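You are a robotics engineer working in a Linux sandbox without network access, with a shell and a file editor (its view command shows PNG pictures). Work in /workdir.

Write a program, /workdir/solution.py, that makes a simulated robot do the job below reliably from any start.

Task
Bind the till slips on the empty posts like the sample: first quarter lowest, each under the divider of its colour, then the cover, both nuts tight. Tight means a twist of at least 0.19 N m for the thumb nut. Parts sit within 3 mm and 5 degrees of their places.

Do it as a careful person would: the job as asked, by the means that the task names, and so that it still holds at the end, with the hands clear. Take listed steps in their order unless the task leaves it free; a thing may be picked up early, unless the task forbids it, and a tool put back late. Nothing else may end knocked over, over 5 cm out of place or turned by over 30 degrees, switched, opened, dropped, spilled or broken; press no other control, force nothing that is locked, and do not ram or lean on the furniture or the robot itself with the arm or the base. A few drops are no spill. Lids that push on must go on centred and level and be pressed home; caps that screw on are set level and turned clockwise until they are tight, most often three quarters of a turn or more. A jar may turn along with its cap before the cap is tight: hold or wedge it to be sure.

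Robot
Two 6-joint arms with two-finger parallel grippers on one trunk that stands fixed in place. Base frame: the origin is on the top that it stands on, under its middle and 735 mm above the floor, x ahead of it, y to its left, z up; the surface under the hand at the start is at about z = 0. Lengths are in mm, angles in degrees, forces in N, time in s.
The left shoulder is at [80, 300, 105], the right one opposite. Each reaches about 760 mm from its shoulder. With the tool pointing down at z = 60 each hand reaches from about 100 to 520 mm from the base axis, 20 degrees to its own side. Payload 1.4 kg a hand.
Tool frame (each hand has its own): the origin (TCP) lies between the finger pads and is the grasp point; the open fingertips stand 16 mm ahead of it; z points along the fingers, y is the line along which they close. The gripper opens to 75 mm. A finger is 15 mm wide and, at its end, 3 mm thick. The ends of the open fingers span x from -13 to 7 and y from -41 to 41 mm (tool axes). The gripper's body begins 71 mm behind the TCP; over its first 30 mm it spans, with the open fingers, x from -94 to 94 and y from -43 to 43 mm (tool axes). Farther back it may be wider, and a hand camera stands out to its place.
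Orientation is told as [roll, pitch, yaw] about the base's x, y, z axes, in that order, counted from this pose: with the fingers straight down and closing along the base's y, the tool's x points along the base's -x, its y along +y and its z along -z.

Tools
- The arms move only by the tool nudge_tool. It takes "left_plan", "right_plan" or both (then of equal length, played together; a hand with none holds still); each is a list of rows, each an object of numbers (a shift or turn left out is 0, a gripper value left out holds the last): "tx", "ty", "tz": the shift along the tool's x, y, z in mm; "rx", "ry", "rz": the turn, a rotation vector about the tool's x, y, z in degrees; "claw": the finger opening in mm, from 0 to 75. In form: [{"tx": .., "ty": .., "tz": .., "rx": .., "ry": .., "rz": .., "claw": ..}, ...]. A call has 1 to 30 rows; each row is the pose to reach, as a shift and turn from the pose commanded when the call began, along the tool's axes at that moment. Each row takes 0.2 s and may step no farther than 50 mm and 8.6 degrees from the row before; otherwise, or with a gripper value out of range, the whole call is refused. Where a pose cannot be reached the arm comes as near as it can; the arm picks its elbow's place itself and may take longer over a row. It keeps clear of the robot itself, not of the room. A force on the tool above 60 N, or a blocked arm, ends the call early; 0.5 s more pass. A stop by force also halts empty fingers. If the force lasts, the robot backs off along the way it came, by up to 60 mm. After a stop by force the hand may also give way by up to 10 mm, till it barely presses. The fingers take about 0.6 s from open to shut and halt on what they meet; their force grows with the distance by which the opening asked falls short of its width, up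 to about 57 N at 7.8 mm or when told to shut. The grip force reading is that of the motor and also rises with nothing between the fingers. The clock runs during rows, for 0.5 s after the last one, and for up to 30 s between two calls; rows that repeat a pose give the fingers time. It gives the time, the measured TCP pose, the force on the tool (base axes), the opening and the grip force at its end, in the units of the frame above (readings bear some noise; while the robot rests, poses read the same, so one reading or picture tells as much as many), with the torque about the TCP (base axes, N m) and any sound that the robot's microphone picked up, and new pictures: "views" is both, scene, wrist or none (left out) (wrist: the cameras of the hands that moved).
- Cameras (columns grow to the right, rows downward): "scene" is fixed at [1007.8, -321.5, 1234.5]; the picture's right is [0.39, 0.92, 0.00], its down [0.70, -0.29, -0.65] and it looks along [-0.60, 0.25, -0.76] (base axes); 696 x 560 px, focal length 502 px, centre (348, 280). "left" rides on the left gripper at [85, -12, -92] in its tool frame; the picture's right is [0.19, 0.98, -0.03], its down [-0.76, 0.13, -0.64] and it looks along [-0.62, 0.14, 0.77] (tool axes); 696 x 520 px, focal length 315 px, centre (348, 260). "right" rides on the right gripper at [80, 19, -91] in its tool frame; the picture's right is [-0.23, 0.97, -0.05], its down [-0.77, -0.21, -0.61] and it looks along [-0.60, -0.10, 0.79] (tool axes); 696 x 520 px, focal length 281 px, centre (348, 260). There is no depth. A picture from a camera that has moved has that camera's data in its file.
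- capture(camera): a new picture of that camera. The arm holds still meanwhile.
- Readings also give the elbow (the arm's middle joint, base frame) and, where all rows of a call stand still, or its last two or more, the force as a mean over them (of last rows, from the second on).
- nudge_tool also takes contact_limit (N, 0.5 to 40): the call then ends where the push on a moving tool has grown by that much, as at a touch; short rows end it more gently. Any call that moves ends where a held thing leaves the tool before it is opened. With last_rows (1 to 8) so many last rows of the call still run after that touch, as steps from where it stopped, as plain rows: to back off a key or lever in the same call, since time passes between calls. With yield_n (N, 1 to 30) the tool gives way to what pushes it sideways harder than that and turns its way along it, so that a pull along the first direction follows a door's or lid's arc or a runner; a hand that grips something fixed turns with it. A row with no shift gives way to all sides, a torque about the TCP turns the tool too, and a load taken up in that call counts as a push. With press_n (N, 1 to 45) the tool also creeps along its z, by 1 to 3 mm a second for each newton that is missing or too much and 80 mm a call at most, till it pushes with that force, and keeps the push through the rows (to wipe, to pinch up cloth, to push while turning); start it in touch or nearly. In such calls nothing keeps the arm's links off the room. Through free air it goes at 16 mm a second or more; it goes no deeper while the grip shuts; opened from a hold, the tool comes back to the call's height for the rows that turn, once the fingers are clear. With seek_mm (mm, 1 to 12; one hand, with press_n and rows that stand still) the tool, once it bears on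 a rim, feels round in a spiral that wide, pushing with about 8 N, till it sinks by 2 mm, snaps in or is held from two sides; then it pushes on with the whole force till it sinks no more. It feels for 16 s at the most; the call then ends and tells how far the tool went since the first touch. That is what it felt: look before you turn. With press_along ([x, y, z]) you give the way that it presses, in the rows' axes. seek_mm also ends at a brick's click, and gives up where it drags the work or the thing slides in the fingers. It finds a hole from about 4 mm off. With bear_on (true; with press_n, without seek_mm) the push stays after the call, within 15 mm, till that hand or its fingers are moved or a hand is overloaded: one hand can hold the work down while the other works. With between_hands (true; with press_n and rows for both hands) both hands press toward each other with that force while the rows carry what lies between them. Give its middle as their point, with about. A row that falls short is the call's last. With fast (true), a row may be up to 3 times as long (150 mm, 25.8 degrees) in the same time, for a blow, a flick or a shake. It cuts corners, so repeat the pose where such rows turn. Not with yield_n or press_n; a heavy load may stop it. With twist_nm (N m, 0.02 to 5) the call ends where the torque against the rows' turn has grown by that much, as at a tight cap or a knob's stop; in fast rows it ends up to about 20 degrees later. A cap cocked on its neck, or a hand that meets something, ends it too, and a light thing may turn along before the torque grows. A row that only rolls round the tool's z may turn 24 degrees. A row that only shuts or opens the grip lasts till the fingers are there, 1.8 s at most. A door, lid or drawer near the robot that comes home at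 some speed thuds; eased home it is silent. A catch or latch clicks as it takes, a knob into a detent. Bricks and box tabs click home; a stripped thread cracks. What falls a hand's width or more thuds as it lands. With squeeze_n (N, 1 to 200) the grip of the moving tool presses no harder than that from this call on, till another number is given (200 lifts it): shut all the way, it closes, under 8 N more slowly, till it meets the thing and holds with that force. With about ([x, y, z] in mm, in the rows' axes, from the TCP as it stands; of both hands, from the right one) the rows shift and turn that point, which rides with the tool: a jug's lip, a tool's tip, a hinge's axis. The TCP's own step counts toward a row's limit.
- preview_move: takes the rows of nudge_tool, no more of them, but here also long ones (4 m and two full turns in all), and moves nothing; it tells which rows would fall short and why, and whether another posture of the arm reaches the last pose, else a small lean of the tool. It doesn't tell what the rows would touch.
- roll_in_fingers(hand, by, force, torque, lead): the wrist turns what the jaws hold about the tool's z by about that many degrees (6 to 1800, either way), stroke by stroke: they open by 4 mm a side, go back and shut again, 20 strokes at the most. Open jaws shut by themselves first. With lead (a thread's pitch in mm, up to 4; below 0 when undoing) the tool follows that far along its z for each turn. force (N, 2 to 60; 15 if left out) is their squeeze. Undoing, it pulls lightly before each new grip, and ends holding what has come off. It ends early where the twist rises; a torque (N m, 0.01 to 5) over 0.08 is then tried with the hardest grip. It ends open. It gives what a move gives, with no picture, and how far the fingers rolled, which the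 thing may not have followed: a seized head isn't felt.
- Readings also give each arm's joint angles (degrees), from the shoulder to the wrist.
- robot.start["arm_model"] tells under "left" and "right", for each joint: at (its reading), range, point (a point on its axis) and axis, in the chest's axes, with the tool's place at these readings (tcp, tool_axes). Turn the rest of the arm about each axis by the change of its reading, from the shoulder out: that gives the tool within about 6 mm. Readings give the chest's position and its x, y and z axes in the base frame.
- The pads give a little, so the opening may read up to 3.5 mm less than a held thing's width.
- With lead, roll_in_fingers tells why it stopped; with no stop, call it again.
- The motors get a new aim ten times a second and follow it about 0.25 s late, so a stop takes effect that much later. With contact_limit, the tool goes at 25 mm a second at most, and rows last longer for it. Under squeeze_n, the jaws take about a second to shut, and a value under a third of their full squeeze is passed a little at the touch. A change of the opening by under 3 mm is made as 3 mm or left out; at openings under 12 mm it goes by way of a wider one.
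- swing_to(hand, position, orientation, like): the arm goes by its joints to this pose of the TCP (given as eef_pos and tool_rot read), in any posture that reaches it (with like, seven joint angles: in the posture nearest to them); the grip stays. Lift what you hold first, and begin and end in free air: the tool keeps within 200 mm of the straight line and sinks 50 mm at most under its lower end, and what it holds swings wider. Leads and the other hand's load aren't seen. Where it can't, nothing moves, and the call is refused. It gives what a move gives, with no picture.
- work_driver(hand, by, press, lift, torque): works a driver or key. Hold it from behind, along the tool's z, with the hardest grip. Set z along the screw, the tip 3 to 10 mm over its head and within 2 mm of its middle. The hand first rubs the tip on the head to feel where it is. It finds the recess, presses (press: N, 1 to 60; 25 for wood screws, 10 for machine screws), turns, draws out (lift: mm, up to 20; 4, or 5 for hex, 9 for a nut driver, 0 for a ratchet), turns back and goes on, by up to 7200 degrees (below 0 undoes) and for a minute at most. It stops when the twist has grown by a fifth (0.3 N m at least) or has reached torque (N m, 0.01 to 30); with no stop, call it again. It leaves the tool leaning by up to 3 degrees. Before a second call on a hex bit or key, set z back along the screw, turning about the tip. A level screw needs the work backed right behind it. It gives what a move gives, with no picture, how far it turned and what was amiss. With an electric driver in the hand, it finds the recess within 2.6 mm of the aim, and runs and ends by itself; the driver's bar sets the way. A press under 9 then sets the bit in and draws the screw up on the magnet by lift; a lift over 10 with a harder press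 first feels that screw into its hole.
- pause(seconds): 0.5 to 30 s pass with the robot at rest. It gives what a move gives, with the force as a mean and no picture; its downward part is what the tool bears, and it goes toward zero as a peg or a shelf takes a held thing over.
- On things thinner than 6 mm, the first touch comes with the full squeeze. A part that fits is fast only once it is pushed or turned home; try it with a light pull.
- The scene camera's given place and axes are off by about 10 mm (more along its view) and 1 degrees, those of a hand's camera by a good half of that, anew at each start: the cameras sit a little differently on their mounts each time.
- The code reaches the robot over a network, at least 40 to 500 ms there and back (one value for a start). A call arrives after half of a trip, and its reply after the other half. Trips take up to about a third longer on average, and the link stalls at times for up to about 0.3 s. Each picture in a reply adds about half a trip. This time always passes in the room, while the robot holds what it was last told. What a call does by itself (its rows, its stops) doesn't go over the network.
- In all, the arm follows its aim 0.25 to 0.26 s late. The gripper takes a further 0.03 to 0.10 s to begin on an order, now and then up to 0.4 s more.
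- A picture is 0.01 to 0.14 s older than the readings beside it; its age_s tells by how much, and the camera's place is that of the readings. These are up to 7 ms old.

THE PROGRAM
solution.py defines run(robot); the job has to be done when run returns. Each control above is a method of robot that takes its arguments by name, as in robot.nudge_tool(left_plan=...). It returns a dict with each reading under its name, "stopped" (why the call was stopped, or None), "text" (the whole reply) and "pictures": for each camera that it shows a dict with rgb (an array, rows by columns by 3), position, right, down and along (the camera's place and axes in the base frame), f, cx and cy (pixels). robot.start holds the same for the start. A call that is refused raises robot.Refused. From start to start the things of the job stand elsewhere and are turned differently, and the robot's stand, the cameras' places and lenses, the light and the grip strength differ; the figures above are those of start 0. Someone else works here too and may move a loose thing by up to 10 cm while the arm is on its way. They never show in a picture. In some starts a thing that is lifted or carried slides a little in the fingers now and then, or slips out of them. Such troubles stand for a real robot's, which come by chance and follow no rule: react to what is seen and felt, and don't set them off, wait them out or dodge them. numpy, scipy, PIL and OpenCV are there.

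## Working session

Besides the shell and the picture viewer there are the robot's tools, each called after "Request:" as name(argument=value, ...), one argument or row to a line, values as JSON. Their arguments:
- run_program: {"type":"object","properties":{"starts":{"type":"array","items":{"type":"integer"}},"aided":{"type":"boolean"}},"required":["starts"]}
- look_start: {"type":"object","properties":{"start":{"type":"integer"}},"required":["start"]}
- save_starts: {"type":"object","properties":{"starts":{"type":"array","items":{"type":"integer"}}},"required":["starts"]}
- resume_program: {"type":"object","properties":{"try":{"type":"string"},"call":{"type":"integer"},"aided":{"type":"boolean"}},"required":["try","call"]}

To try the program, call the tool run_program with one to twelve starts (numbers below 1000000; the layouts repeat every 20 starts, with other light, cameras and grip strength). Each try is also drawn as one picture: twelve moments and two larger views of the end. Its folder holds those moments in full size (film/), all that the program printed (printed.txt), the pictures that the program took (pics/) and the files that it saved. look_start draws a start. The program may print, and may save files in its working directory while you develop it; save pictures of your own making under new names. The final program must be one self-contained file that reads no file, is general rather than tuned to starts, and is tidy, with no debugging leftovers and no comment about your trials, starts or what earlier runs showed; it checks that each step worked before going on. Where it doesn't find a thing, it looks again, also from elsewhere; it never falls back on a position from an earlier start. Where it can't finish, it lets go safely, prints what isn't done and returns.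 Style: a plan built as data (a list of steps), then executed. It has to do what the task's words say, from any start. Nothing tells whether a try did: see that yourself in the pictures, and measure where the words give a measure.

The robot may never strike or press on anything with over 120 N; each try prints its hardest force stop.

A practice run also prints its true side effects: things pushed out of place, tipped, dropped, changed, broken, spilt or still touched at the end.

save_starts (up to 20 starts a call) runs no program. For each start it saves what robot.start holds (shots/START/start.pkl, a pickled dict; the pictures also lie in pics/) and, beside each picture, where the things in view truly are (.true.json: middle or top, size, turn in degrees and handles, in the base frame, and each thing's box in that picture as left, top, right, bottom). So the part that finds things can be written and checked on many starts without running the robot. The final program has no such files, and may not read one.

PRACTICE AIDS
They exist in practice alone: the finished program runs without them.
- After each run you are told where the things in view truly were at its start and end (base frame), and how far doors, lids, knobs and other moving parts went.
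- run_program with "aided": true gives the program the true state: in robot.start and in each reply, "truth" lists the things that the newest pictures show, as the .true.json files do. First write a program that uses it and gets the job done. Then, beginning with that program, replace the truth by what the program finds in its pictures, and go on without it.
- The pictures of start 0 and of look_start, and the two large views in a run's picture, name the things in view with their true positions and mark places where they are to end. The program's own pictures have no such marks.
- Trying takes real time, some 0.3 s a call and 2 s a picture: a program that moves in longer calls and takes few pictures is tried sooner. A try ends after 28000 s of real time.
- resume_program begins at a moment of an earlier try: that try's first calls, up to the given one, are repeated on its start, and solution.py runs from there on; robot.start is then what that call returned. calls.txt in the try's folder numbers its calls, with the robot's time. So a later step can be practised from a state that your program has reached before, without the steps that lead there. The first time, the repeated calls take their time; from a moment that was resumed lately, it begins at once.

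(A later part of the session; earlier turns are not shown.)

```bash
cd /workdir && ls src dev && wc -l src/* && cat dev/build.sh && cat src/00* src/10_geometry.py src/20_calibration.py 2>/dev/null
```

```text
dev:
__pycache__
build.sh
c_005_start0.pkl
c_005_start4.pkl
c_005_start9.pkl
cal
cal_all.py
kin.py
kin0.py
m_005_start0.pkl
m_005_start4.pkl
m_005_start9.pkl
mont.py
sfm.py
sfm2.py
sfm3.py
sfm4.py
sfm5.py
sol.py
survey_prog.py
t1.py
t10.py
t11.py
t12.py
t13.py
t14.py
t15.py
t16.py
t2.py
t3.py
t4.py
t5.py
t_005_start0.pkl
t_005_start4.pkl
t_005_start9.pkl
vn.py
x0.py
x1.py
x2.py
x3.py
x4.py
x5.py

src:
10_geometry.py
20_calibration.py
30_arm.py
40_vision.py
50_desk.py
55_planning.py
60_job.py
  145 src/10_geometry.py
  176 src/20_calibration.py
  159 src/30_arm.py
  329 src/40_vision.py
  193 src/50_desk.py
  164 src/55_planning.py
  174 src/60_job.py
 1340 total
#!/bin/bash
cd /workdir; cat src/*.py > dev/sol.py
if [ "$1" = final ]; then cp dev/sol.py solution.py; elif [ -n "$1" ]; then cat dev/sol.py "$@" > solution.py; fi
"""Binds four bundles of till slips, their dividers and the cover on the posts of a file back and tightens both nuts.

The hands first photograph the desk from several sides; these pictures calibrate the arms and show where things lie.
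Then a list of steps is worked off, each of them guided and checked by the hand cameras.
Lengths are in mm and angles in degrees; a pose is a 4 x 4 matrix.
"""
from dataclasses import dataclass
from itertools import islice, permutations

import cv2
import numpy as np
from scipy import ndimage
from scipy.spatial.transform import Rotation

HANDS = ("left", "right")
inv = np.linalg.inv
norm = np.linalg.norm


class Trouble(Exception):
    """A step did not work out."""


# ---------------------------------------------------------------- geometry

def pose(axes, position):
    matrix = np.zeros(np.broadcast_shapes(np.shape(axes)[:-2], np.shape(position)[:-1]) + (4, 4))
    matrix[..., :3, :3], matrix[..., :3, 3], matrix[..., 3, 3] = axes, position, 1
    return matrix


def rotation(vector):
    vector = np.asarray(vector, float)
    return Rotation.from_rotvec(vector.reshape(-1, 3), degrees=True).as_matrix().reshape(vector.shape + (3,))


def motion(six):
    """The pose that shifts by the first three numbers and turns by the rotation vector in the last three."""
    six = np.asarray(six, float)
    return pose(rotation(six[..., 3:]), six[..., :3])


def six_of(matrix):
    vector = Rotation.from_matrix(matrix[..., :3, :3].reshape(-1, 3, 3)).as_rotvec(degrees=True)
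    return np.concatenate([matrix[..., :3, 3], vector.reshape(matrix.shape[:-2] + (3,))], -1)


def shift(x=0.0, y=0.0, z=0.0):
    return pose(np.eye(3), np.stack(np.broadcast_arrays(x, y, z), -1))


def turn(x=0.0, y=0.0, z=0.0):
    return pose(rotation(np.stack(np.broadcast_arrays(x, y, z), -1)), np.zeros(3))


def apply(matrix, points):
    """Points (n, 3) moved by one pose or by each of several."""
    return np.asarray(points, float) @ np.swapaxes(matrix[..., :3, :3], -1, -2) + matrix[..., None, :3, 3]


def unit(vectors):
    return vectors / np.maximum(norm(vectors, axis=-1, keepdims=True), 1e-9)


def yaw_of(matrix):
    return np.degrees(np.arctan2(matrix[..., 1, 0], matrix[..., 0, 0]))


def tilt_of(matrix):
    return np.degrees(np.arccos(np.clip(matrix[..., 2, 2], -1, 1)))


def upright(matrix):
    return pose(turn(z=yaw_of(matrix))[..., :3, :3], matrix[..., :3, 3])


def grid(*axes):
    """All combinations of the given values, one per row."""
    return np.stack(np.meshgrid(*axes, indexing="ij"), -1).reshape(-1, len(axes)).astype(float)


# ---------------------------------------------------------------- kinematics

# The left arm at the joint angles SQUARE, as robot.start["arm_model"] describes it; the right arm is its mirror image.
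SQUARE = np.array([0, 0, 90, 90, 90, 0.0])
JOINT_POINTS = np.array([[60, 300, 105], [80, 300, 105], [80, 300, 369],
                         [325, 300, 429], [325, 300, 355], [325, 300, 355.0]])
JOINT_AXES = np.array([[0, 0, -1], [0, 1, 0], [0, 1, 0], [0, 1, 0], [1, 0, 0], [0, 0, 1.0]])
JOINT_LOW = np.array([-148, -88, 22, -88, 2, -118.0])         # the elbow stays short of straight
JOINT_HIGH = np.array([173, 118, 175, 88, 178, 118.0])
TOOL_DOWN = np.diag([-1, 1, -1, 1.0])
TOOL_AT_SQUARE = shift(281, 300, 188.7) @ TOOL_DOWN
MIRROR = {"left": np.eye(4), "right": np.diag([1, -1, 1, 1.0])}
HAND_MASS_CENTRE = [[-35, 0, -110]]
JOINT_SAG = np.array([0, 1.35, 0.4, 5.2, 7.6, 0]) / 1000     # unread bend per mm of the hand's lever
BASE_PLAY = 0.09                                             # unread lag of the first joint


def chain(joints):
    """The tool pose of the left arm, and the points and axes of its joints."""
    frame, points, axes = np.eye(4), [], []
    for k, (point, axis) in enumerate(zip(JOINT_POINTS, JOINT_AXES)):
        spin = rotation(axis * (joints[..., k, None] - SQUARE[k]))
        frame = frame @ pose(spin, point - spin @ point)
        points.append(frame[..., :3, :3] @ point + frame[..., :3, 3])
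        axes.append(frame[..., :3, :3] @ axis)
    return frame @ TOOL_AT_SQUARE, np.stack(points, -2), np.stack(axes, -2)


def forward(hand, joints):
    return MIRROR[hand] @ chain(np.asarray(joints, float))[0] @ MIRROR[hand]


def sag(joints):
    tool, points, axes = chain(joints)
    return JOINT_SAG * np.sum(np.cross(apply(tool, HAND_MASS_CENTRE) - points, [0, 0, -1]) * axes, -1)


def inverse(hand, tool):
    """Joint angles for tool poses; NaN where the arm is too short."""
    tool = MIRROR[hand] @ tool @ MIRROR[hand]
    wrist = apply(tool @ inv(TOOL_AT_SQUARE), JOINT_POINTS[5:])[..., 0, :] - JOINT_POINTS[0]
    heading = np.arctan2(wrist[..., 1], wrist[..., 0])
    cos, sin = np.cos(heading)[..., None], np.sin(heading)[..., None]
    outward = tool[..., 0, :3] * cos + tool[..., 1, :3] * sin
    sideways = tool[..., 1, :3] * cos - tool[..., 0, :3] * sin
    lean = np.arctan2(outward[..., 2], -tool[..., 2, 2])
    offset, upper, fore, short, _ = norm(np.diff(JOINT_POINTS, axis=0), axis=1)
    out = np.hypot(wrist[..., 0], wrist[..., 1]) - offset - short * np.sin(lean)
    up = wrist[..., 2] + short * np.cos(lean)
    with np.errstate(invalid="ignore"):
        bend = np.arccos((out ** 2 + up ** 2 - upper ** 2 - fore ** 2) / (2 * upper * fore))
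    shoulder = np.arctan2(out, up) - np.arctan2(fore * np.sin(bend), upper + fore * np.cos(bend))
    forearm = JOINT_POINTS[3] - JOINT_POINTS[2]
    elbow = bend - np.arctan2(forearm[0], forearm[2])
    return SQUARE + np.degrees(np.stack([-heading, shoulder, elbow, -lean - shoulder - elbow,
                                         np.arcsin(np.clip(sideways[..., 2], -1, 1)),
                                         np.arctan2(-sideways[..., 0], sideways[..., 1])], -1))


def joint_room(joints):
    """How far the nearest joint is from its end; negative where the pose is out of reach."""
    return np.nan_to_num(np.minimum(joints - JOINT_LOW, JOINT_HIGH - joints).min(-1), nan=-99.0)


# ---------------------------------------------------------------- pictures and calibration

# What is unknown about an arm, with its usual size: joint offsets, the camera's seat, the arm's seat on the desk.
ERROR_SIZES = np.array([1.5, 0.6, 0.6, 1.5, 1.5, 2] + [4, 4, 9, 0.4, 0.4, 0.25] + [2, 2, 2, 0.3, 0.3, 0.01])
POSE_NOISE = np.array([0.3, 0.3, 0.3, 0.06, 0.06, 0.06])
DESK = np.array([[70, -620], [700, 780.0]])                  # the area in which things are looked for

FINGER = np.array([[5.5, 0, 16], [5.5, 3, 16], [-7, 0, 16], [-7, 3, 16], [-20, 18, -25], [6, 0, -61], [6, 27, -61],
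                   [-52, 29, -60], [-56, 0, -60], [10, 0, -76], [6, 27, -76], [-56, 0, -76]])      # y counts from its inner face
PALM = grid([-90, 0], [-60, 60], [-62, -100])


def tool_pose(hand, errors, joints):
    """Where the tool truly is when the joints read so."""
    joints = np.asarray(joints, float)
    return arm_seat(hand, errors) @ forward(hand, joints + errors[..., :6] + sag(joints))


def arm_foot(hand):
    return shift(*apply(MIRROR[hand], JOINT_POINTS[:1])[0])


def arm_seat(hand, errors):
    return arm_foot(hand) @ motion(errors[..., 12:]) @ inv(arm_foot(hand))


def reseated(hand, errors, change):
    """The same errors for a base frame in which everything is moved by the change."""
    return np.r_[errors[:12], six_of(inv(arm_foot(hand)) @ change @ arm_seat(hand, errors) @ arm_foot(hand))]


class Shot:
    """A picture of a hand camera with the readings that belong to it."""

    def __init__(self, hand, picture, mount, opening, drift, errors):
        self.hand, self.rgb, self.mount, self.opening = hand, np.ascontiguousarray(picture["rgb"]), mount, opening
        self.lens = np.array([[picture["f"], 0, picture["cx"] - 0.5], [0, picture["f"], picture["cy"] - 0.5], [0, 0, 1]])
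        self.joints = inverse(hand, self.stated_pose(picture) @ inv(mount))
        self.joints[0] -= BASE_PLAY * drift
        self.place(errors)

    @staticmethod
    def stated_pose(picture):
        axes = np.stack([picture["right"], picture["down"], picture["along"]], 1)
        return pose(Rotation.from_matrix(axes).as_matrix(), picture["position"])

    def camera_for(self, errors, noise):
        return tool_pose(self.hand, errors, self.joints) @ self.mount @ motion(errors[..., 6:12]) @ motion(noise)

    def place(self, errors, noise=np.zeros(6)):
        """Sets the true camera and tool poses, and the mask of what the hand itself leaves in view."""
        self.camera = self.camera_for(errors, noise)
        self.tool = self.camera @ inv(self.mount @ motion(errors[6:12]))
        fingers = [(FINGER + [0, self.opening / 2, 0]) * [1, side, 1] for side in (-1, 1)]
        self.clear = ~self.cover([apply(self.tool, solid) for solid in fingers + [PALM]], 4)

    def project(self, points):
        local = (np.asarray(points, float) - self.camera[:3, 3]) @ self.camera[:3, :3]
        return local[..., :2] / np.maximum(local[..., 2:], 5) * self.lens[0, 0] + self.lens[:2, 2]

    def rays(self, pixels):
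        """Directions of pixels in the camera's own axes."""
        return unit(np.c_[(pixels - self.lens[:2, 2]) / self.lens[0, 0], np.ones(len(pixels))])

    def cover(self, solids, margin):
        """Mask of the pixels on which convex solids appear."""
        mask = np.zeros(self.rgb.shape[:2], np.uint8)
        for solid in solids:
            cv2.fillConvexPoly(mask, cv2.convexHull(np.round(self.project(solid)).astype(np.int32)), 1)
        return cv2.dilate(mask, disc(margin)) > 0

    def shows(self, pixels, mask=None):
        mask = self.clear if mask is None else mask
        limit = np.array(mask.shape[::-1]) - 4
        kept = np.clip(np.round(pixels), 3, limit).astype(int)
        return (np.abs(kept - pixels).max(-1) < 1) & mask[kept[..., 1], kept[..., 0]]

    def top_view(self, plane, corner, step, shape, mask=None):
        """The picture redrawn on a plane (rows along its x, columns along its y), and how well each cell is seen."""
        cells = plane @ np.array([[0, step, corner[0]], [step, 0, corner[1]], [0, 0, 0], [0, 0, 1]])
        warp = self.lens @ inv(self.camera)[:3] @ cells
        size, flags = tuple(int(n) for n in shape[::-1]), cv2.INTER_LINEAR | cv2.WARP_INVERSE_MAP
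        image = cv2.warpPerspective(self.rgb, warp, size, flags=flags)
        seen = cv2.warpPerspective((self.clear if mask is None else mask).astype(np.float32), warp, size, flags=flags)
        rows, columns = np.ogrid[:size[1], :size[0]]
        eye = apply(inv(plane), self.camera[None, :3, 3])[0]
        far = (rows * step + corner[0] - eye[0]) ** 2 + (columns * step + corner[1] - eye[1]) ** 2 + eye[2] ** 2
        ahead = warp[2, 0] * columns + warp[2, 1] * rows + warp[2, 2] > 0
        return image, ((seen > 0.99) & ahead) * np.float32(eye[2] ** 2 / far)


def disc(radius):
    return cv2.getStructuringElement(cv2.MORPH_ELLIPSE, (2 * int(radius) + 1,) * 2)


def desk_features(shot, step=0.7):
    """SIFT features of the picture redrawn from above: places on the desk, descriptors and camera rays."""
    image, quality = shot.top_view(np.eye(4), DESK[0], step, (DESK[1] - DESK[0]) / step)
    mask = cv2.erode((quality > 0.2).astype(np.uint8), disc(4))
    left, top, width, height = cv2.boundingRect(mask)
    window = np.s_[top:top + height, left:left + width]
    grey = cv2.normalize(cv2.cvtColor(image[window], cv2.COLOR_RGB2GRAY), None, 0, 255, cv2.NORM_MINMAX)
    keys, descriptors = cv2.SIFT_create(1200, contrastThreshold=0.02).detectAndCompute(grey, mask[window])
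    small = [k for k, key in enumerate(keys) if key.size * step < 10]
    if len(small) < 10:
        return None
    places = (np.array([keys[k].pt for k in small]) + [left, top])[:, ::-1] * step + DESK[0]
    return places, descriptors[small], shot.rays(shot.project(np.c_[places, np.zeros(len(places))]))


def match_features(shots):
    """For every feature that two pictures share: the two pictures' numbers and the two rays."""
    features = [(k, found) for k, found in enumerate(map(desk_features, shots)) if found]
    numbers, rays = [], []
    for n, (i, first) in enumerate(features):
        for j, second in features[:n]:
            pairs = np.array([(a.queryIdx, a.trainIdx) for a, b in cv2.BFMatcher().knnMatch(first[1], second[1], k=2)
                              if a.distance < 0.78 * b.distance], int).reshape(-1, 2)
            pairs = pairs[norm(first[0][pairs[:, 0]] - second[0][pairs[:, 1]], axis=1) < 90]
            pairs = pairs[np.unique(np.round(second[0][pairs[:, 1]]), axis=0, return_index=True)[1]]
            if len(pairs) < 10:
                continue
            agree = cv2.estimateAffine2D(first[0][pairs[:, 0]], second[0][pairs[:, 1]], ransacReprojThreshold=7)[1]
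            pairs = pairs[agree.ravel() > 0]
            if len(pairs) >= 10:
                numbers += [(i, j)] * len(pairs)
                rays.append(np.stack([first[2][pairs[:, 0]], second[2][pairs[:, 1]]], 1))
    if len(numbers) < 300:
        raise Trouble("the pictures show too little to calibrate the arms")
    return np.array(numbers), np.concatenate(rays)


def ray_misses(cameras, rays):
    """For pairs of rays: by how many pixels they miss each other, and the height at which they meet."""
    ways, eyes = np.einsum("nkij,nkj->nki", cameras[..., :3, :3], rays), cameras[..., :3, 3]
    base = eyes[:, 1] - eyes[:, 0]
    miss = 310 * np.sum(base * np.cross(ways[:, 0], ways[:, 1]), 1) / norm(np.cross(base[:, None], ways), axis=(1, 2))
    slants = ways / ways[..., 2:]
    on_desk, parallax = eyes - slants * eyes[..., 2:], slants[:, 1] - slants[:, 0]
    height = np.sum((on_desk[:, 0] - on_desk[:, 1]) * parallax, 1) / (np.sum(parallax ** 2, 1) + 0.05)
    return np.stack([miss, height], 1)


def calibrate(shots):
    """The arms' errors that make the rays of shared features meet. Places the shots accordingly."""
    numbers, rays = match_features(shots)
    sizes = np.concatenate([ERROR_SIZES] * 2 + [POSE_NOISE] * len(shots))
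    own = [np.r_[18 * HANDS.index(shot.hand) + np.arange(18), 36 + 6 * k + np.arange(6)] for k, shot in enumerate(shots)]
    values, small = np.zeros(len(sizes)), 1e-3
    for tolerance in (30, 20, 10, 5, 3, 2, 1.5, 1, 1, 0.7, 0.7, 0.7):
        trials = [values[columns] + np.vstack([np.zeros(24), small * np.eye(24)]) for columns in own]
        cameras = np.array([shot.camera_for(trial[:, :18], trial[:, 18:]) for shot, trial in zip(shots, trials)])
        camera_slopes = six_of(inv(cameras[:, :1]) @ cameras[:, 1:]) / small
        pairs = cameras[:, 0][numbers]
        misses = ray_misses(pairs, rays)
        slopes = np.zeros((len(misses), 2, len(values)))
        for side in (0, 1):
            nudges = motion(small * np.eye(6)[:, None] * (np.arange(2) == side)[:, None])
            change = np.stack([ray_misses(pairs @ nudge, rays) - misses for nudge in nudges], -1) / small
            for k, columns in enumerate(own):
                rows = np.flatnonzero(numbers[:, side] == k)
                slopes[np.ix_(rows, [0, 1], columns)] += change[rows] @ camera_slopes[k].T
        scale = np.array([tolerance, 15 if tolerance > 4 else 1e4])
        weights = 1 / scale / np.sqrt(1 + (misses / scale) ** 2)
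        system = (slopes * weights[..., None]).reshape(-1, len(values))
        values -= np.linalg.solve(system.T @ system + np.diag(sizes ** -2.0),
                                  system.T @ (misses * weights).ravel() + values / sizes ** 2)
    if np.median(np.abs(misses[:, 0])) > 0.7:
        raise Trouble("the pictures do not agree on where the cameras are")
    errors = {hand: reseated(hand, row, shift(z=9 - np.median(misses[:, 1])))
              for hand, row in zip(HANDS, values[:36].reshape(2, 18))}
    for shot, columns in zip(shots, own):
        shot.place(errors[shot.hand], values[columns[18:]])
    return errors
```

```bash
cd /workdir && cat src/30_arm.py src/40_vision.py
```

```text
# ---------------------------------------------------------------- the arms

ROW_KEYS = ("tx", "ty", "tz", "rx", "ry", "rz")
OPEN = 75.0
RAISED = np.array([0, 5, 75, 80, 90, 0.0])
PARKED = np.array([-45, -30, 100, 80, 90, 0.0])
SURVEY = np.array([[37, 3, 88, 83, 120, -98], [2, -13, 117, 73, 138, -109], [-21, 19, 74, 83, 123, -107],
                   [-10, 10, 96, 81, 131, -70], [6, -13, 98, 80, 76, 59], [-41, 12, 68, 84, 61, 109],
                   [-43, 13, 92, 79, 40, 103], [34, 9, 70, 81, 81, 105], [16, 32, 69, 81, 49, 84],
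                   [10, 12, 89, 82, 38, 26.0]])
TREMBLE = np.outer(np.linspace(0.3, 0, 10) * (-1) ** np.arange(10), [1, 1, -1, -1, 1, 1])
LIFT_STEP = 5

# The hand as balls (x, y, z, radius) in the tool frame; a finger's y counts from its inner face.
FINGERTIP = 16.0
FINGER_BALLS = np.array([[4, 1.5, 14.5, 1.5], [-1, 1.5, 14.5, 1.5], [-5.5, 1.5, 14.5, 1.5], [3, 3, 8, 3], [-6.5, 3, 8, 3],
                         [1, 5, -2, 6], [-8, 5, -2, 6], [-1, 7, -14, 9], [-10, 7, -14, 9], [-4, 10, -30, 13],
                         [-16, 10, -30, 13], [-8, 14, -52, 18], [-34, 14, -54, 18]])
BODY_BALLS = np.vstack([grid([-72, -42, -12], [-42, -14, 14, 42], [-86], [26]),
                        [[35, 0, -104, 28], [76, -12, -98, 28], [76, 12, -98, 28], [-44, 0, -130, 50]]])
LINK_RADIUS = 48.0


def balls_at(frames, balls):
    points = apply(frames, balls[:, :3])
    return np.concatenate([points, np.broadcast_to(balls[:, 3:], points.shape[:-1] + (1,))], -1)


class Arm:
    """One arm. Its poses are true ones: the calibrated errors are taken out of the readings."""

    def __init__(self, robot, hand):
        self.robot, self.hand = robot, hand
        self.errors, self.drift, self.joints = np.zeros(len(ERROR_SIZES)), 0.0, None
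        self.load, self.grip = None, None                    # the part in the fingers, and the tool's pose on it
        self.read(robot.start)
        self.mount = inv(forward(hand, self.joints)) @ Shot.stated_pose(robot.start["pictures"][hand])
        self.lose_aim()

    def read(self, reply):
        axes = Rotation.from_euler("xyz", reply[self.hand + "_tool_rot"], degrees=True).as_matrix()
        joints = inverse(self.hand, pose(axes, reply[self.hand + "_eef_pos"]) @ TOOL_DOWN)
        if np.isnan(joints).any():
            raise Trouble(f"the {self.hand} arm is stretched out")
        if self.joints is not None:
            self.drift = float(np.clip(self.drift + (joints[0] - self.joints[0]) / BASE_PLAY, -1, 1))
        self.joints, self.opening, self.reply = joints, reply[self.hand + "_grip_width"], reply
        if self.load:
            self.load.pose = self.tool @ inv(self.grip)
        return reply

    def lose_aim(self):
        """Rows count from the commanded pose. Where that is not known, the reading has to stand in for it."""
        self.aim = forward(self.hand, self.joints)

    @property
    def tool(self):
        return tool_pose(self.hand, self.errors, self.joints - BASE_PLAY * self.drift * (np.arange(6) == 0))

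    def joints_for(self, tool):
        """The joint readings at which the tool truly has this pose."""
        bent = inverse(self.hand, inv(arm_seat(self.hand, self.errors)) @ tool) - self.errors[:6]
        known = np.nan_to_num(bent)
        return bent - sag(known - sag(known))

    def balls(self, joints, opening):
        """The room that hand and links take up at these joint readings."""
        hand = [(FINGER_BALLS + [0, opening / 2, 0, 0]) * [1, side, 1, 1] for side in (-1, 1)] + [BODY_BALLS]
        points = apply(arm_seat(self.hand, self.errors) @ MIRROR[self.hand], chain(joints + self.errors[:6])[1])
        links = np.stack([points[..., k, :] * (1 - share) + points[..., k + 1, :] * share for k, shares in
                          ((1, (0.6, 0.8, 1)), (2, (0.2, 0.4, 0.6, 0.8, 1)), (3, (1,))) for share in shares], -2)
        return np.concatenate([balls_at(tool_pose(self.hand, self.errors, joints), np.vstack(hand)),
                               np.insert(links, 3, LINK_RADIUS, -1)], -2)

    def column(self, joints):
        """Joint readings that lift the hand step by step: straight up while that can be reached, then by the shoulder."""
        heights, tool = np.arange(0, 205, LIFT_STEP), tool_pose(self.hand, self.errors, joints)
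        straight = np.vstack([joints, self.joints_for(shift(z=heights[1:]) @ tool)])
        last = np.logical_and.accumulate(joint_room(straight[1:]) > 1).sum()
        path = straight[np.minimum(np.arange(len(heights)), last)]
        lever = max(norm((tool - arm_foot(self.hand))[:2, 3]), 200)
        path[:, 1] -= np.degrees(np.maximum(heights - heights[last], 0) / lever)
        return path

    def play(self, path, claw=None, **options):
        """Plays joint readings as rows. Tells whether the robot stopped on the way."""
        aims, stopped = forward(self.hand, path), None
        while len(aims) and not stopped:
            sixes = six_of(inv(self.aim) @ aims[:30])
            rows = [dict(zip(ROW_KEYS, map(float, six)), **({} if claw is None else {"claw": float(claw)})) for six in sixes]
            stopped = self.read(self.robot.nudge_tool(**{self.hand + "_plan": rows}, **options))["stopped"]
            self.aim, aims = aims[:30][-1], aims[30:]
            remark(self, len(rows))   #DEV
        if stopped:
            self.lose_aim()
        if self.load and self.opening < 0.7 * self.load.size[1]:
            raise Trouble(f"the {self.load.name} is not between the fingers")
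        return stopped

    def follow(self, path, stride=35.0, **options):
        """Goes through joint readings in rows of at most that many mm."""
        path = np.vstack([np.linspace(first, second, int(norm(second - first)) + 2) for first, second in zip(path, path[1:])])
        tools = forward(self.hand, path)
        steps = six_of(inv(tools[:-1]) @ tools[1:])
        rows = np.r_[0, np.cumsum(np.maximum(norm(steps[:, :3], axis=1) / stride, norm(steps[:, 3:], axis=1) / 6.5))]
        marks = np.linspace(0, rows[-1], int(rows[-1]) + 2)[1:]
        return self.play(np.stack([np.interp(marks, rows, angles) for angles in path.T], 1), **options)

    def line(self, goal, stride=15.0, **options):
        """Moves the tool straight from where it was last sent to a pose."""
        start = tool_pose(self.hand, self.errors, inverse(self.hand, self.aim))
        path = self.joints_for(start @ motion(six_of(inv(start) @ goal) * np.linspace(0, 1, 12)[:, None]))
        if joint_room(path).min() < -1:
            raise Trouble(f"the {self.hand} arm does not reach there")
        return self.follow(path, stride, **options)

    def rise(self, height):
        return self.follow(self.column(inverse(self.hand, self.aim))[:int(height / LIFT_STEP) + 1], 12)

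    def lower(self, goal, stride=5.0, push=4.0):
        """Goes down to a pose and pushes a little where it falls short. Gives how far above it the tool stays."""
        stopped, beyond = self.line(goal, stride, contact_limit=14), 0.0
        while not stopped and beyond < push and (self.tool - goal)[2, 3] > 0.7:
            beyond = min(beyond + (self.tool - goal)[2, 3], push)
            stopped = self.line(shift(z=-beyond) @ goal, 1.0)
        return (self.tool - goal)[2, 3]

    def settle(self):
        """Trembles, so that the joints' friction does not hold the arm off its aim."""
        goal = inverse(self.hand, self.aim)
        for _ in range(3):
            self.play(goal + TREMBLE)
            miss = six_of(inv(self.aim) @ forward(self.hand, self.joints))
            print("    settle", miss)   #DEV
            if norm(miss[:3]) < 2.5 and norm(miss[3:]) < 0.6:
                return
            self.lose_aim()
            self.follow([self.joints, goal], 10)

    def claw(self, opening):
        self.play(inverse(self.hand, self.aim)[None], claw=opening)

    def take(self, part):
        self.claw(0)
        if not -6 < self.opening - part.size[1] < 2.5:
            raise Trouble(f"the fingers did not close on the {part.name}")
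        self.load, self.grip, part.held = part, inv(part.pose) @ self.tool, True

    def let_go(self, opening=OPEN):
        if self.load:
            self.load.held = False
        self.load = self.grip = None
        self.claw(opening)

    def shot(self):
        self.play([inverse(self.hand, self.aim)] * 2, views="wrist")
        return Shot(self.hand, self.reply["pictures"][self.hand], self.mount, self.opening, self.drift, self.errors)

# ---------------------------------------------------------------- the parts and how they are recognised

# Tints as (log red/green, log blue/green) with the desk pad as neutral, and how widely they scatter.
TINTS = {"yellow": (0.03, -0.65, 0.03), "green": (-0.5, -0.45, 0.03), "blue": (-0.42, 0.42, 0.03),
         "pink": (0.17, 0.04, 0.04), "red": (0.63, -0.02, 0.04), "brown": (0.3, -0.6, 0.06),
         "pale": (-0.06, -0.04, 0.07), "cream": (0.0, -0.28, 0.04), "pad": (0.0, 0.0, 0.06)}
SLIP_TINTS = {"yellow": (0.0, -0.25), "green": (-0.10, -0.15), "blue": (-0.09, 0.05), "pink": (0.10, 0.01)}
SIZES = {"bundle": (148, 58, 9), "divider": (148, 58, 3), "cover": (151.7, 57.7, 3), "back": (155.5, 63.4, 5.1),
         "sample": (151.7, 57.7, 58.2), "nut": (22, 22, 13)}
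LEANS = {"bundle": 4, "divider": 8, "cover": 8, "back": 0.01, "sample": 0.01, "nut": 1}      # how far they may tilt
HOLES = np.array([[-40, 18, 0], [40, 18, 0.0]])
HOLE_RADIUS, NUT_HOLE_RADIUS, POST_RADIUS = 3.4, 2.7, 2.5
POST_HEIGHT = 62.0                                           # above the back's top face
TAB, TAB_PITCH = np.array([13.0, 13.5]), 14.5
LABEL, LABEL_MIDDLE = np.array([100.3, 30.3]), (0, -10, 0.7)


@dataclass(eq=False)
class Part:
    """A thing of the job. Its pose is the middle of its top face, x along the print and y toward the holes."""
    name: str
    kind: str
    colour: str
    tab: float = None
    scale: float = 1.0
    pose: np.ndarray = None
    tint: np.ndarray = None
    held: bool = False
    threaded: bool = False

    @property
    def size(self):
        return np.array(SIZES[self.kind]) * self.scale

    @property
    def box(self):
        length, width, thickness = self.size
        tab = 0 if self.tab is None else TAB[0] * self.scale
        return np.array([[-length / 2, -width / 2, -thickness], [length / 2 + tab, width / 2, 0]])

    def outline(self):
        """Short pieces of the top face's edges: middle (3), outward normal (3) and length, which is 0 at holes."""
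        half = np.array(SIZES[self.kind][:2]) / 2
        if self.kind == "nut":
            return np.vstack([circle([0, 0, 0], half[0], 1, 20), circle([0, 0, 0], NUT_HOLE_RADIUS, -1, 8)])
        pieces = rectangle((0, 0, 0), half, 1)
        if self.tab is not None:
            pieces = [piece for piece in pieces if piece[3] < 1 or abs(piece[1] - self.tab) > TAB[1] / 2]
            pieces += [piece for piece in rectangle((half[0] + TAB[0] / 2, self.tab, 0), TAB / 2, 1) if piece[4]]
        if self.kind in ("cover", "sample"):
            pieces += rectangle(LABEL_MIDDLE, LABEL / 2, -1)
        if self.kind in ("bundle", "divider", "cover") and not self.threaded:
            pieces += [circle(hole, HOLE_RADIUS, -1, 10) for hole in HOLES]
        return np.vstack(pieces)


def rectangle(middle, half, outward):
    pieces = []
    for normal in np.array([[1, 0], [0, 1], [-1, 0], [0, -1]]):
        length = 2 * abs(half @ normal[::-1]) - 4
        count = int(length / 9)
        for along in ((np.arange(count) + 0.5) / count - 0.5) * length:
            pieces.append([*(middle + np.r_[half * normal + along * normal[::-1], 0]), *(outward * normal), 0, length / count])
    return pieces


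def circle(middle, radius, outward, count):
    ways = rotation(grid([0], [0], np.arange(count) * 360 / count))[:, :, 0]
    return np.c_[middle + radius * ways, outward * ways, np.full(count, 2.0 * (outward > 0))]


def tint(rgb):
    logs = np.log(np.asarray(rgb, np.float32) + 2)
    return logs[..., [0, 2]] - logs[..., 1:2]


def tint_gap(tints, wanted, spread):
    """Squared distance between tints, lenient about how strong they are."""
    strength = norm(wanted)
    way = wanted / strength if strength else np.array([1.0, 0])
    along, across = (tints - wanted) @ way, (tints - wanted) @ (way[::-1] * [1, -1])
    return (along / (spread + 0.25 * strength)) ** 2 + (across / (spread + 0.1 * strength)) ** 2


def colour_shares(rgb, shot, palette):
    """For each pixel, how likely it is to be of each colour of the palette."""
    dusk = np.clip(0.55 * np.percentile(shot.rgb[::8, ::8].max(-1), 95), 100, 140)
    tints, bright = tint(rgb) - shot.neutral, np.clip((rgb.max(-1) - dusk) / 40 + 0.5, 0.001, 0.999)
    shades = dict.fromkeys(("pale", "pink", "cream", "table"), bright)
    shades.update(pad=1 - bright, red=np.clip((0.8 * dusk - rgb[..., 1]) / 40 + 0.5, 0.001, 1))
    odds = []
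    for name, (*wanted, spread) in palette.items():
        odds.append(shades.get(name, 1) * (1 + tint_gap(tints, np.array(wanted), spread) / 8) ** -5
                    / (spread + 0.25 * norm(wanted)) / (spread + 0.1 * norm(wanted)))
    return np.stack(odds, -1) / np.sum(odds, 0)[..., None]


def pixel_values(image, pixels):
    flat = pixels.reshape(len(pixels), -1, 2).astype(np.float32)
    return cv2.remap(image, flat, None, cv2.INTER_CUBIC, borderMode=cv2.BORDER_REPLICATE).reshape(
        pixels.shape[:-1] + (3,)).astype(float)


def behind(eye, points, solids):
    """Which points are hidden from the eye by solids, each given as a pose and a box."""
    hidden = np.zeros(len(points), bool)
    for frame, box in solids:
        start, ends = apply(inv(frame), [eye]), apply(inv(frame), points)
        cuts = (box[:, None] + np.array([[[-2, -2, 0]], [[2, 2, 0]]]) - start) / (ends - start + 1e-9)
        enter, leave = cuts.min(0).max(1), cuts.max(0).min(1)
        hidden |= (enter < leave) & (leave > 0) & (enter < 1 - 2.5 / norm(ends - start, axis=1))
    return hidden


def in_view(shot, points, solids):
    return shot.shows(shot.project(points)) & ~behind(shot.camera[:3, 3], points, solids)


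def face_values(shot, frame, spots, solids):
    """Colours at those spots of a face that the shot shows."""
    points = apply(frame, spots)
    return pixel_values(shot.rgb, shot.project(points))[in_view(shot, points, solids)]


def face_colour(part, frame, shot, solids):
    pieces = part.outline()
    values = face_values(shot, frame, (pieces[:, :3] - 3 * pieces[:, 3:6]) * part.scale, solids)
    if len(values) < 8:
        return None
    likeness = (1 + tint_gap(tint(values) - shot.neutral, part.tint, 0.12) / 4) ** -3
    if part.colour != "red":
        likeness *= np.minimum(values.max(1) / 170, 1) ** 3
    return np.median(values[likeness >= 0.5 * np.percentile(likeness, 80)], 0)


def edge_offsets(shot, points, normals, spans, colour, reach):
    """Looks across pieces of an outline for the edge of a face. Gives pixel normals, offsets and how clear they are."""
    middles = shot.project(points)
    along = shot.project(points + unit(spans)) - middles
    across = unit(along)[:, ::-1] * [1, -1]
    zoom = np.sum((shot.project(points + normals) - middles) * across, 1)
    across, limit = across * np.sign(zoom)[:, None], np.clip(np.abs(zoom) * reach, 1.5, 30)[:, None]
    offsets = np.arange(-limit.max() - 6, limit.max() + 2, 0.5)
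    rows = np.linspace(-0.5, 0.5, 5)[:, None, None] * (along * norm(spans, axis=1, keepdims=True))[:, None, None]
    profile = pixel_values(shot.rgb, middles[:, None, None] + rows + offsets[:, None] * across[:, None, None]).mean(1)
    light = colour.max() / 2.2 * (profile / colour.max()) ** 2.2
    change = norm(ndimage.gaussian_filter1d(light, 1.3, axis=1, order=1), axis=2)
    strength = change ** 2 / (change ** 2 + (0.8 + norm(colour) / 110) ** 2)
    inside = np.roll(profile, 4, 1)
    unlike = tint_gap(tint(inside) - shot.neutral, tint(colour) - shot.neutral, 0.07)
    unlike += (np.log(norm(inside + 1, axis=2) / norm(colour)) / 0.3) ** 2
    earlier = np.roll(ndimage.maximum_filter1d(change, 5, axis=1), 7, 1)
    before, after = np.roll(change, 1, 1), np.roll(change, -1, 1)
    clearness = strength / (1 + unlike / 4) ** 2 / (1 + (2.5 * earlier / np.minimum(change + 0.1, 20)) ** 2)
    clearness *= (change >= before) & (change > after) & (np.abs(offsets) <= limit)
    best = np.arange(len(points)), np.argmax(clearness / (1 + (offsets / limit) ** 2), 1)
    fine = 0.25 * (before - after)[best] / np.minimum((before + after - 2 * change)[best], -1e-6)
    return across, offsets[best[1]] + np.clip(fine, -0.3, 0.3), clearness[best], np.abs(zoom)


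@dataclass
class Match:
    """A part's outline fitted to pictures."""
    pose: np.ndarray
    scale: float
    tint: np.ndarray
    seen: np.ndarray                                         # for each piece of the outline: in how many shots
    found: np.ndarray                                        # and in how many of them an edge lies there

    def share(self, pieces=np.s_[:]):
        return self.found[pieces].sum() / max(self.seen[pieces].sum(), 1)

    def firm(self, part):
        """Whether edges were found both along the part and across it."""
        sides = np.abs(part.outline()[:, 4]) > 0.7
        return all(self.found[pieces].sum() > 2 and self.share(pieces) > 0.4 for pieces in (sides, ~sides))

    def suits(self, part):
        if part.colour == "red":
            return self.tint[0] > 0.37
        return tint_gap(self.tint, part.tint, 0.07 if part.kind == "divider" else 0.15) < 6

    @property
    def score(self):
        return np.mean((1.5 * self.found - 0.5 * self.seen) / np.maximum(self.seen, 1))


def fit(part, frame, shots, solids, freedom, reaches):
    """Moves the part's outline onto its edges in the shots. Freedom: the likely shift, turn and growth in percent."""
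    pieces, values, small = part.outline(), np.zeros(7), 1e-3
    spans = np.cross([0, 0, 1], pieces[:, 3:6]) * np.maximum(pieces[:, 6:], 1)

    def placed(trial):
        return apply(frame @ motion(trial[:6]), pieces[:, :3] * part.scale * (1 + trial[6] / 100))

    for reach in reaches:
        now = frame @ motion(values[:6])
        trials = np.array([placed(values + step) for step in np.vstack([np.zeros(7), small * np.eye(7)])])
        normals, table, tints = pieces[:, 3:6] @ now[:3, :3].T, [np.zeros((0, 11))], [(*part.tint, 1e-6)]
        for shot in shots:
            colour, seen = face_colour(part, now, shot, solids), np.flatnonzero(in_view(shot, trials[0], solids))
            if colour is not None and len(seen):
                across, *measures = edge_offsets(shot, trials[0, seen], normals[seen], spans[seen] @ now[:3, :3].T, colour,
                                                 np.where(pieces[seen, 6] > 0, reach, min(reach, 3)))
                pixels = shot.project(trials[:, seen])
                tints.append((*(tint(colour) - shot.neutral), len(seen) * (0.1 if colour.max() > 250 else 1)))
                table.append(np.column_stack([np.sum((pixels[1:] - pixels[0]) * across, 2).T / small, *measures, seen]))
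        slopes, (offsets, clearness, zoom, numbers) = np.vstack(table)[:, :7], np.vstack(table)[:, 7:].T
        step, stiffness = np.zeros(7), np.array(freedom, float) ** -2
        for slack in (1, 0.5, 0.25, 0.15, 0.15):
            tolerance = np.maximum(zoom * reach * slack, 0.4)
            weights = clearness / tolerance ** 2 / (1 + ((offsets - slopes @ step) / tolerance) ** 2 / 3) ** 2
            step = np.linalg.solve(slopes.T @ (slopes * weights[:, None]) + np.diag(stiffness),
                                   slopes.T @ (weights * offsets) - stiffness * values)
        values += step
    found = (np.abs(offsets - slopes @ step) < np.maximum(0.8, 0.4 * zoom)) & (clearness > 0.15)
    counts = [np.bincount(numbers.astype(int), weights, len(pieces)) for weights in (None, found)]
    fit.last = numbers, (offsets - slopes @ step) / zoom, clearness, zoom   #DEV
    mean_tint = np.average(np.array(tints)[:, :2], 0, np.array(tints)[:, 2])
    return Match(frame @ motion(values[:6]), part.scale * (1 + values[6] / 100), mean_tint, *counts)


def directions(layers, softness):
    """Where a picture has edges: the cosine and sine of twice their angle, fading for faint ones."""
    down, right = (cv2.Sobel(np.float32(layers), -1, k, 1 - k).reshape(*layers.shape[:2], -1) / 8 for k in (0, 1))
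    return np.stack([np.sum(down ** 2 - right ** 2, 2), np.sum(2 * down * right, 2)]) / (
        np.sum(down ** 2 + right ** 2, 2) + softness ** 2)


def marks(image):
    """Splits a top view at 1 mm a pixel into its plain colours and its print, holes and edges."""
    smooth = cv2.GaussianBlur(image, (0, 0), 0.7)
    plain = cv2.morphologyEx(smooth, cv2.MORPH_CLOSE, disc(2))
    ink = cv2.blur(np.float32((image[..., 1] < 0.85 * plain[..., 1]) & (plain[..., 1] > 120)), (25, 25))
    level = np.float32(smooth.max(2))
    holes = 1 - cv2.blur(level, (4, 4)) / (cv2.erode(level, disc(6) - np.pad(disc(5), 1)) + 1)
    return plain, np.stack([np.minimum(ink / 0.03, 1), cv2.dilate(np.clip(4 * holes - 0.6, 0, 1), disc(4)),
                            *directions(smooth, 8)], -1)


class TopView:
    """The desk seen from above, as shares of a palette's colours and as marks."""
    STEP = 2.0

    def __init__(self, shots, palette, area, height, solids):
        self.corner, self.height = np.array(area[0], float), height
        names, shape = [*palette, "print", "holes", "cosine", "sine"], ((area[1] - area[0]) / self.STEP).astype(int)
        sums, total = np.zeros((*shape, len(names)), np.float32), np.full(shape, 1e-9, np.float32)
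        for shot in shots:
            mask = shot.clear & ~shot.cover([apply(frame, grid(*box.T)) for frame, box in solids], 1)
            image, quality = shot.top_view(shift(z=height), self.corner, self.STEP / 2, 2 * shape, mask)
            seen = quality[::2, ::2] > 0.15
            plain, signs, quality = (layer[::2, ::2][seen] for layer in (*marks(image), quality))
            weights = quality ** 5 * np.where(plain.max(-1) > 252, 0.3, 1)
            sums[seen] += np.c_[colour_shares(plain, shot, palette), signs] * weights[:, None]
            total[seen] += weights
        self.layers = dict(zip(names, np.moveaxis(sums / total[..., None], -1, 0)))

    def of(self, *names):
        return sum(self.layers[name] for name in names)

    def at(self, layer, points):
        return ndimage.map_coordinates(layer, np.moveaxis(points[..., :2] - self.corner, -1, 0) / self.STEP, order=1)

    def evidence(self, part):
        """What speaks for the part at each cell, and what against; parts that may lie on it do neither."""
        ink = self.of("print")
        if part.kind == "bundle":
            return self.of("pale", "pink") * (1 + ink) / 2 + self.of("cream", "table") * ink, self.of("pad", "brown")
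        if part.kind == "nut":
            return self.of("brown") + 0.7 * self.of("yellow"), 1 - self.of("brown", "yellow")
        return self.of(part.colour) * (1 - 0.5 * ink * (part.colour == "pink")), self.of("pad", "table", "cream", "brown")

    def candidates(self, part):
        """The poses at which the part's shape fits its colour, the best first."""
        own, against = self.evidence(part)
        half = part.size[:2] / 2
        span = np.arange(-int(norm(half) / self.STEP) - 6, int(norm(half) / self.STEP) + 7) * self.STEP
        yaws, scores = [0] if part.kind == "nut" else np.arange(0, 180, 5), []
        for yaw in yaws:
            local = apply(turn(z=-yaw), grid(span, span, [0]))[:, :2].reshape(len(span), -1, 2)
            out = norm(local, axis=2) - half[0] if part.kind == "nut" else (np.abs(local) - half).max(2)
            body, rim = out < 0, np.abs(out) < 4
            terms = [(own - against, body / body.sum()), (own, (np.abs(out - 7) < 5) / -body.sum()),
                     *zip((self.of("cosine"), self.of("sine")), directions(out, 0.1) * rim * 2 / rim.sum())]
            holes = np.round(apply(turn(z=yaw), HOLES * part.scale * (part.kind != "nut"))[:, :2] / self.STEP).astype(int)
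            pierced = np.max([sum(np.roll(self.of("holes"), way * hole, (0, 1)) for hole in holes) for way in (-1, 1)], 0)
            plain, *shaped = (cv2.filter2D(layer, -1, np.float32(kernel), borderType=cv2.BORDER_CONSTANT)
                              for layer, kernel in terms)
            scores.append(np.clip(4 * plain, 0, 1) * (plain + sum(shaped) + 0.25 * pierced))
        best, turns = np.max(scores, 0), np.argmax(scores, 0)
        while best.max() > 0:
            cell = np.unravel_index(best.argmax(), best.shape)
            frame = shift(*(self.corner + np.array(cell) * self.STEP), self.height) @ turn(z=yaws[turns[cell]])
            corners = (apply(frame, grid(*part.box.T))[:, :2] - self.corner)[:, ::-1] / self.STEP
            cv2.fillConvexPoly(best, cv2.convexHull(np.round(corners).astype(np.int32)), 0)
            yield frame


def best_shots(shots, frame, half, count=5):
    """The shots that look most steeply on a place."""
    spots = apply(frame, grid([-half[0], 0, half[0]], [-half[1], half[1]], [0]))
    worth = [np.mean(shot.shows(shot.project(spots)) * unit(shot.camera[:3, 3] - spots)[:, 2] ** 3) for shot in shots]
    return [shots[k] for k in np.argsort(worth)[::-1][:count] if worth[k] > 0.25 * max(worth)]


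def label_contrast(part, frame, shots, solids):
    """How much lighter than the red around the holes a board is where the label or the lettering belongs."""
    ratios = []
    for shot in shots:
        label, plain = (face_values(shot, frame, grid(np.arange(-45, 46, 2), rows, [0]) * part.scale, solids)
                        for rows in (np.arange(-20, -3, 2), np.arange(10, 25, 2)))
        if min(len(label), len(plain)) > 40:
            ratios.append(np.mean(label[:, 1] > 2 * np.percentile(plain[:, 1], 30)))
    return np.median(ratios) if ratios else 0.0


def locate(part, start, shots, solids, growth=0.01):
    """Fits the part to the shots from a rough pose that may be the wrong way round."""
    views, lean = best_shots(shots, start, part.size / 2), LEANS[part.kind]
    reaches = (5, 3, 2, 1) if part.kind == "nut" else (10, 7, 5, 3)
    rough = fit(part, start, views, solids, (15, 15, 10, lean, lean, 8, growth), reaches).pose
    ways = [fit(part, rough @ turn(z=flip), views, solids, (4, 4, 4, lean / 2, lean / 2, 3, growth), reaches[1:] + (1.5, 1))
            for flip in (0, 180)]
    if part.kind == "back":
        return max(ways, key=lambda match: label_contrast(part, match.pose, views, solids))
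    return max(ways, key=lambda match: match.score)
```

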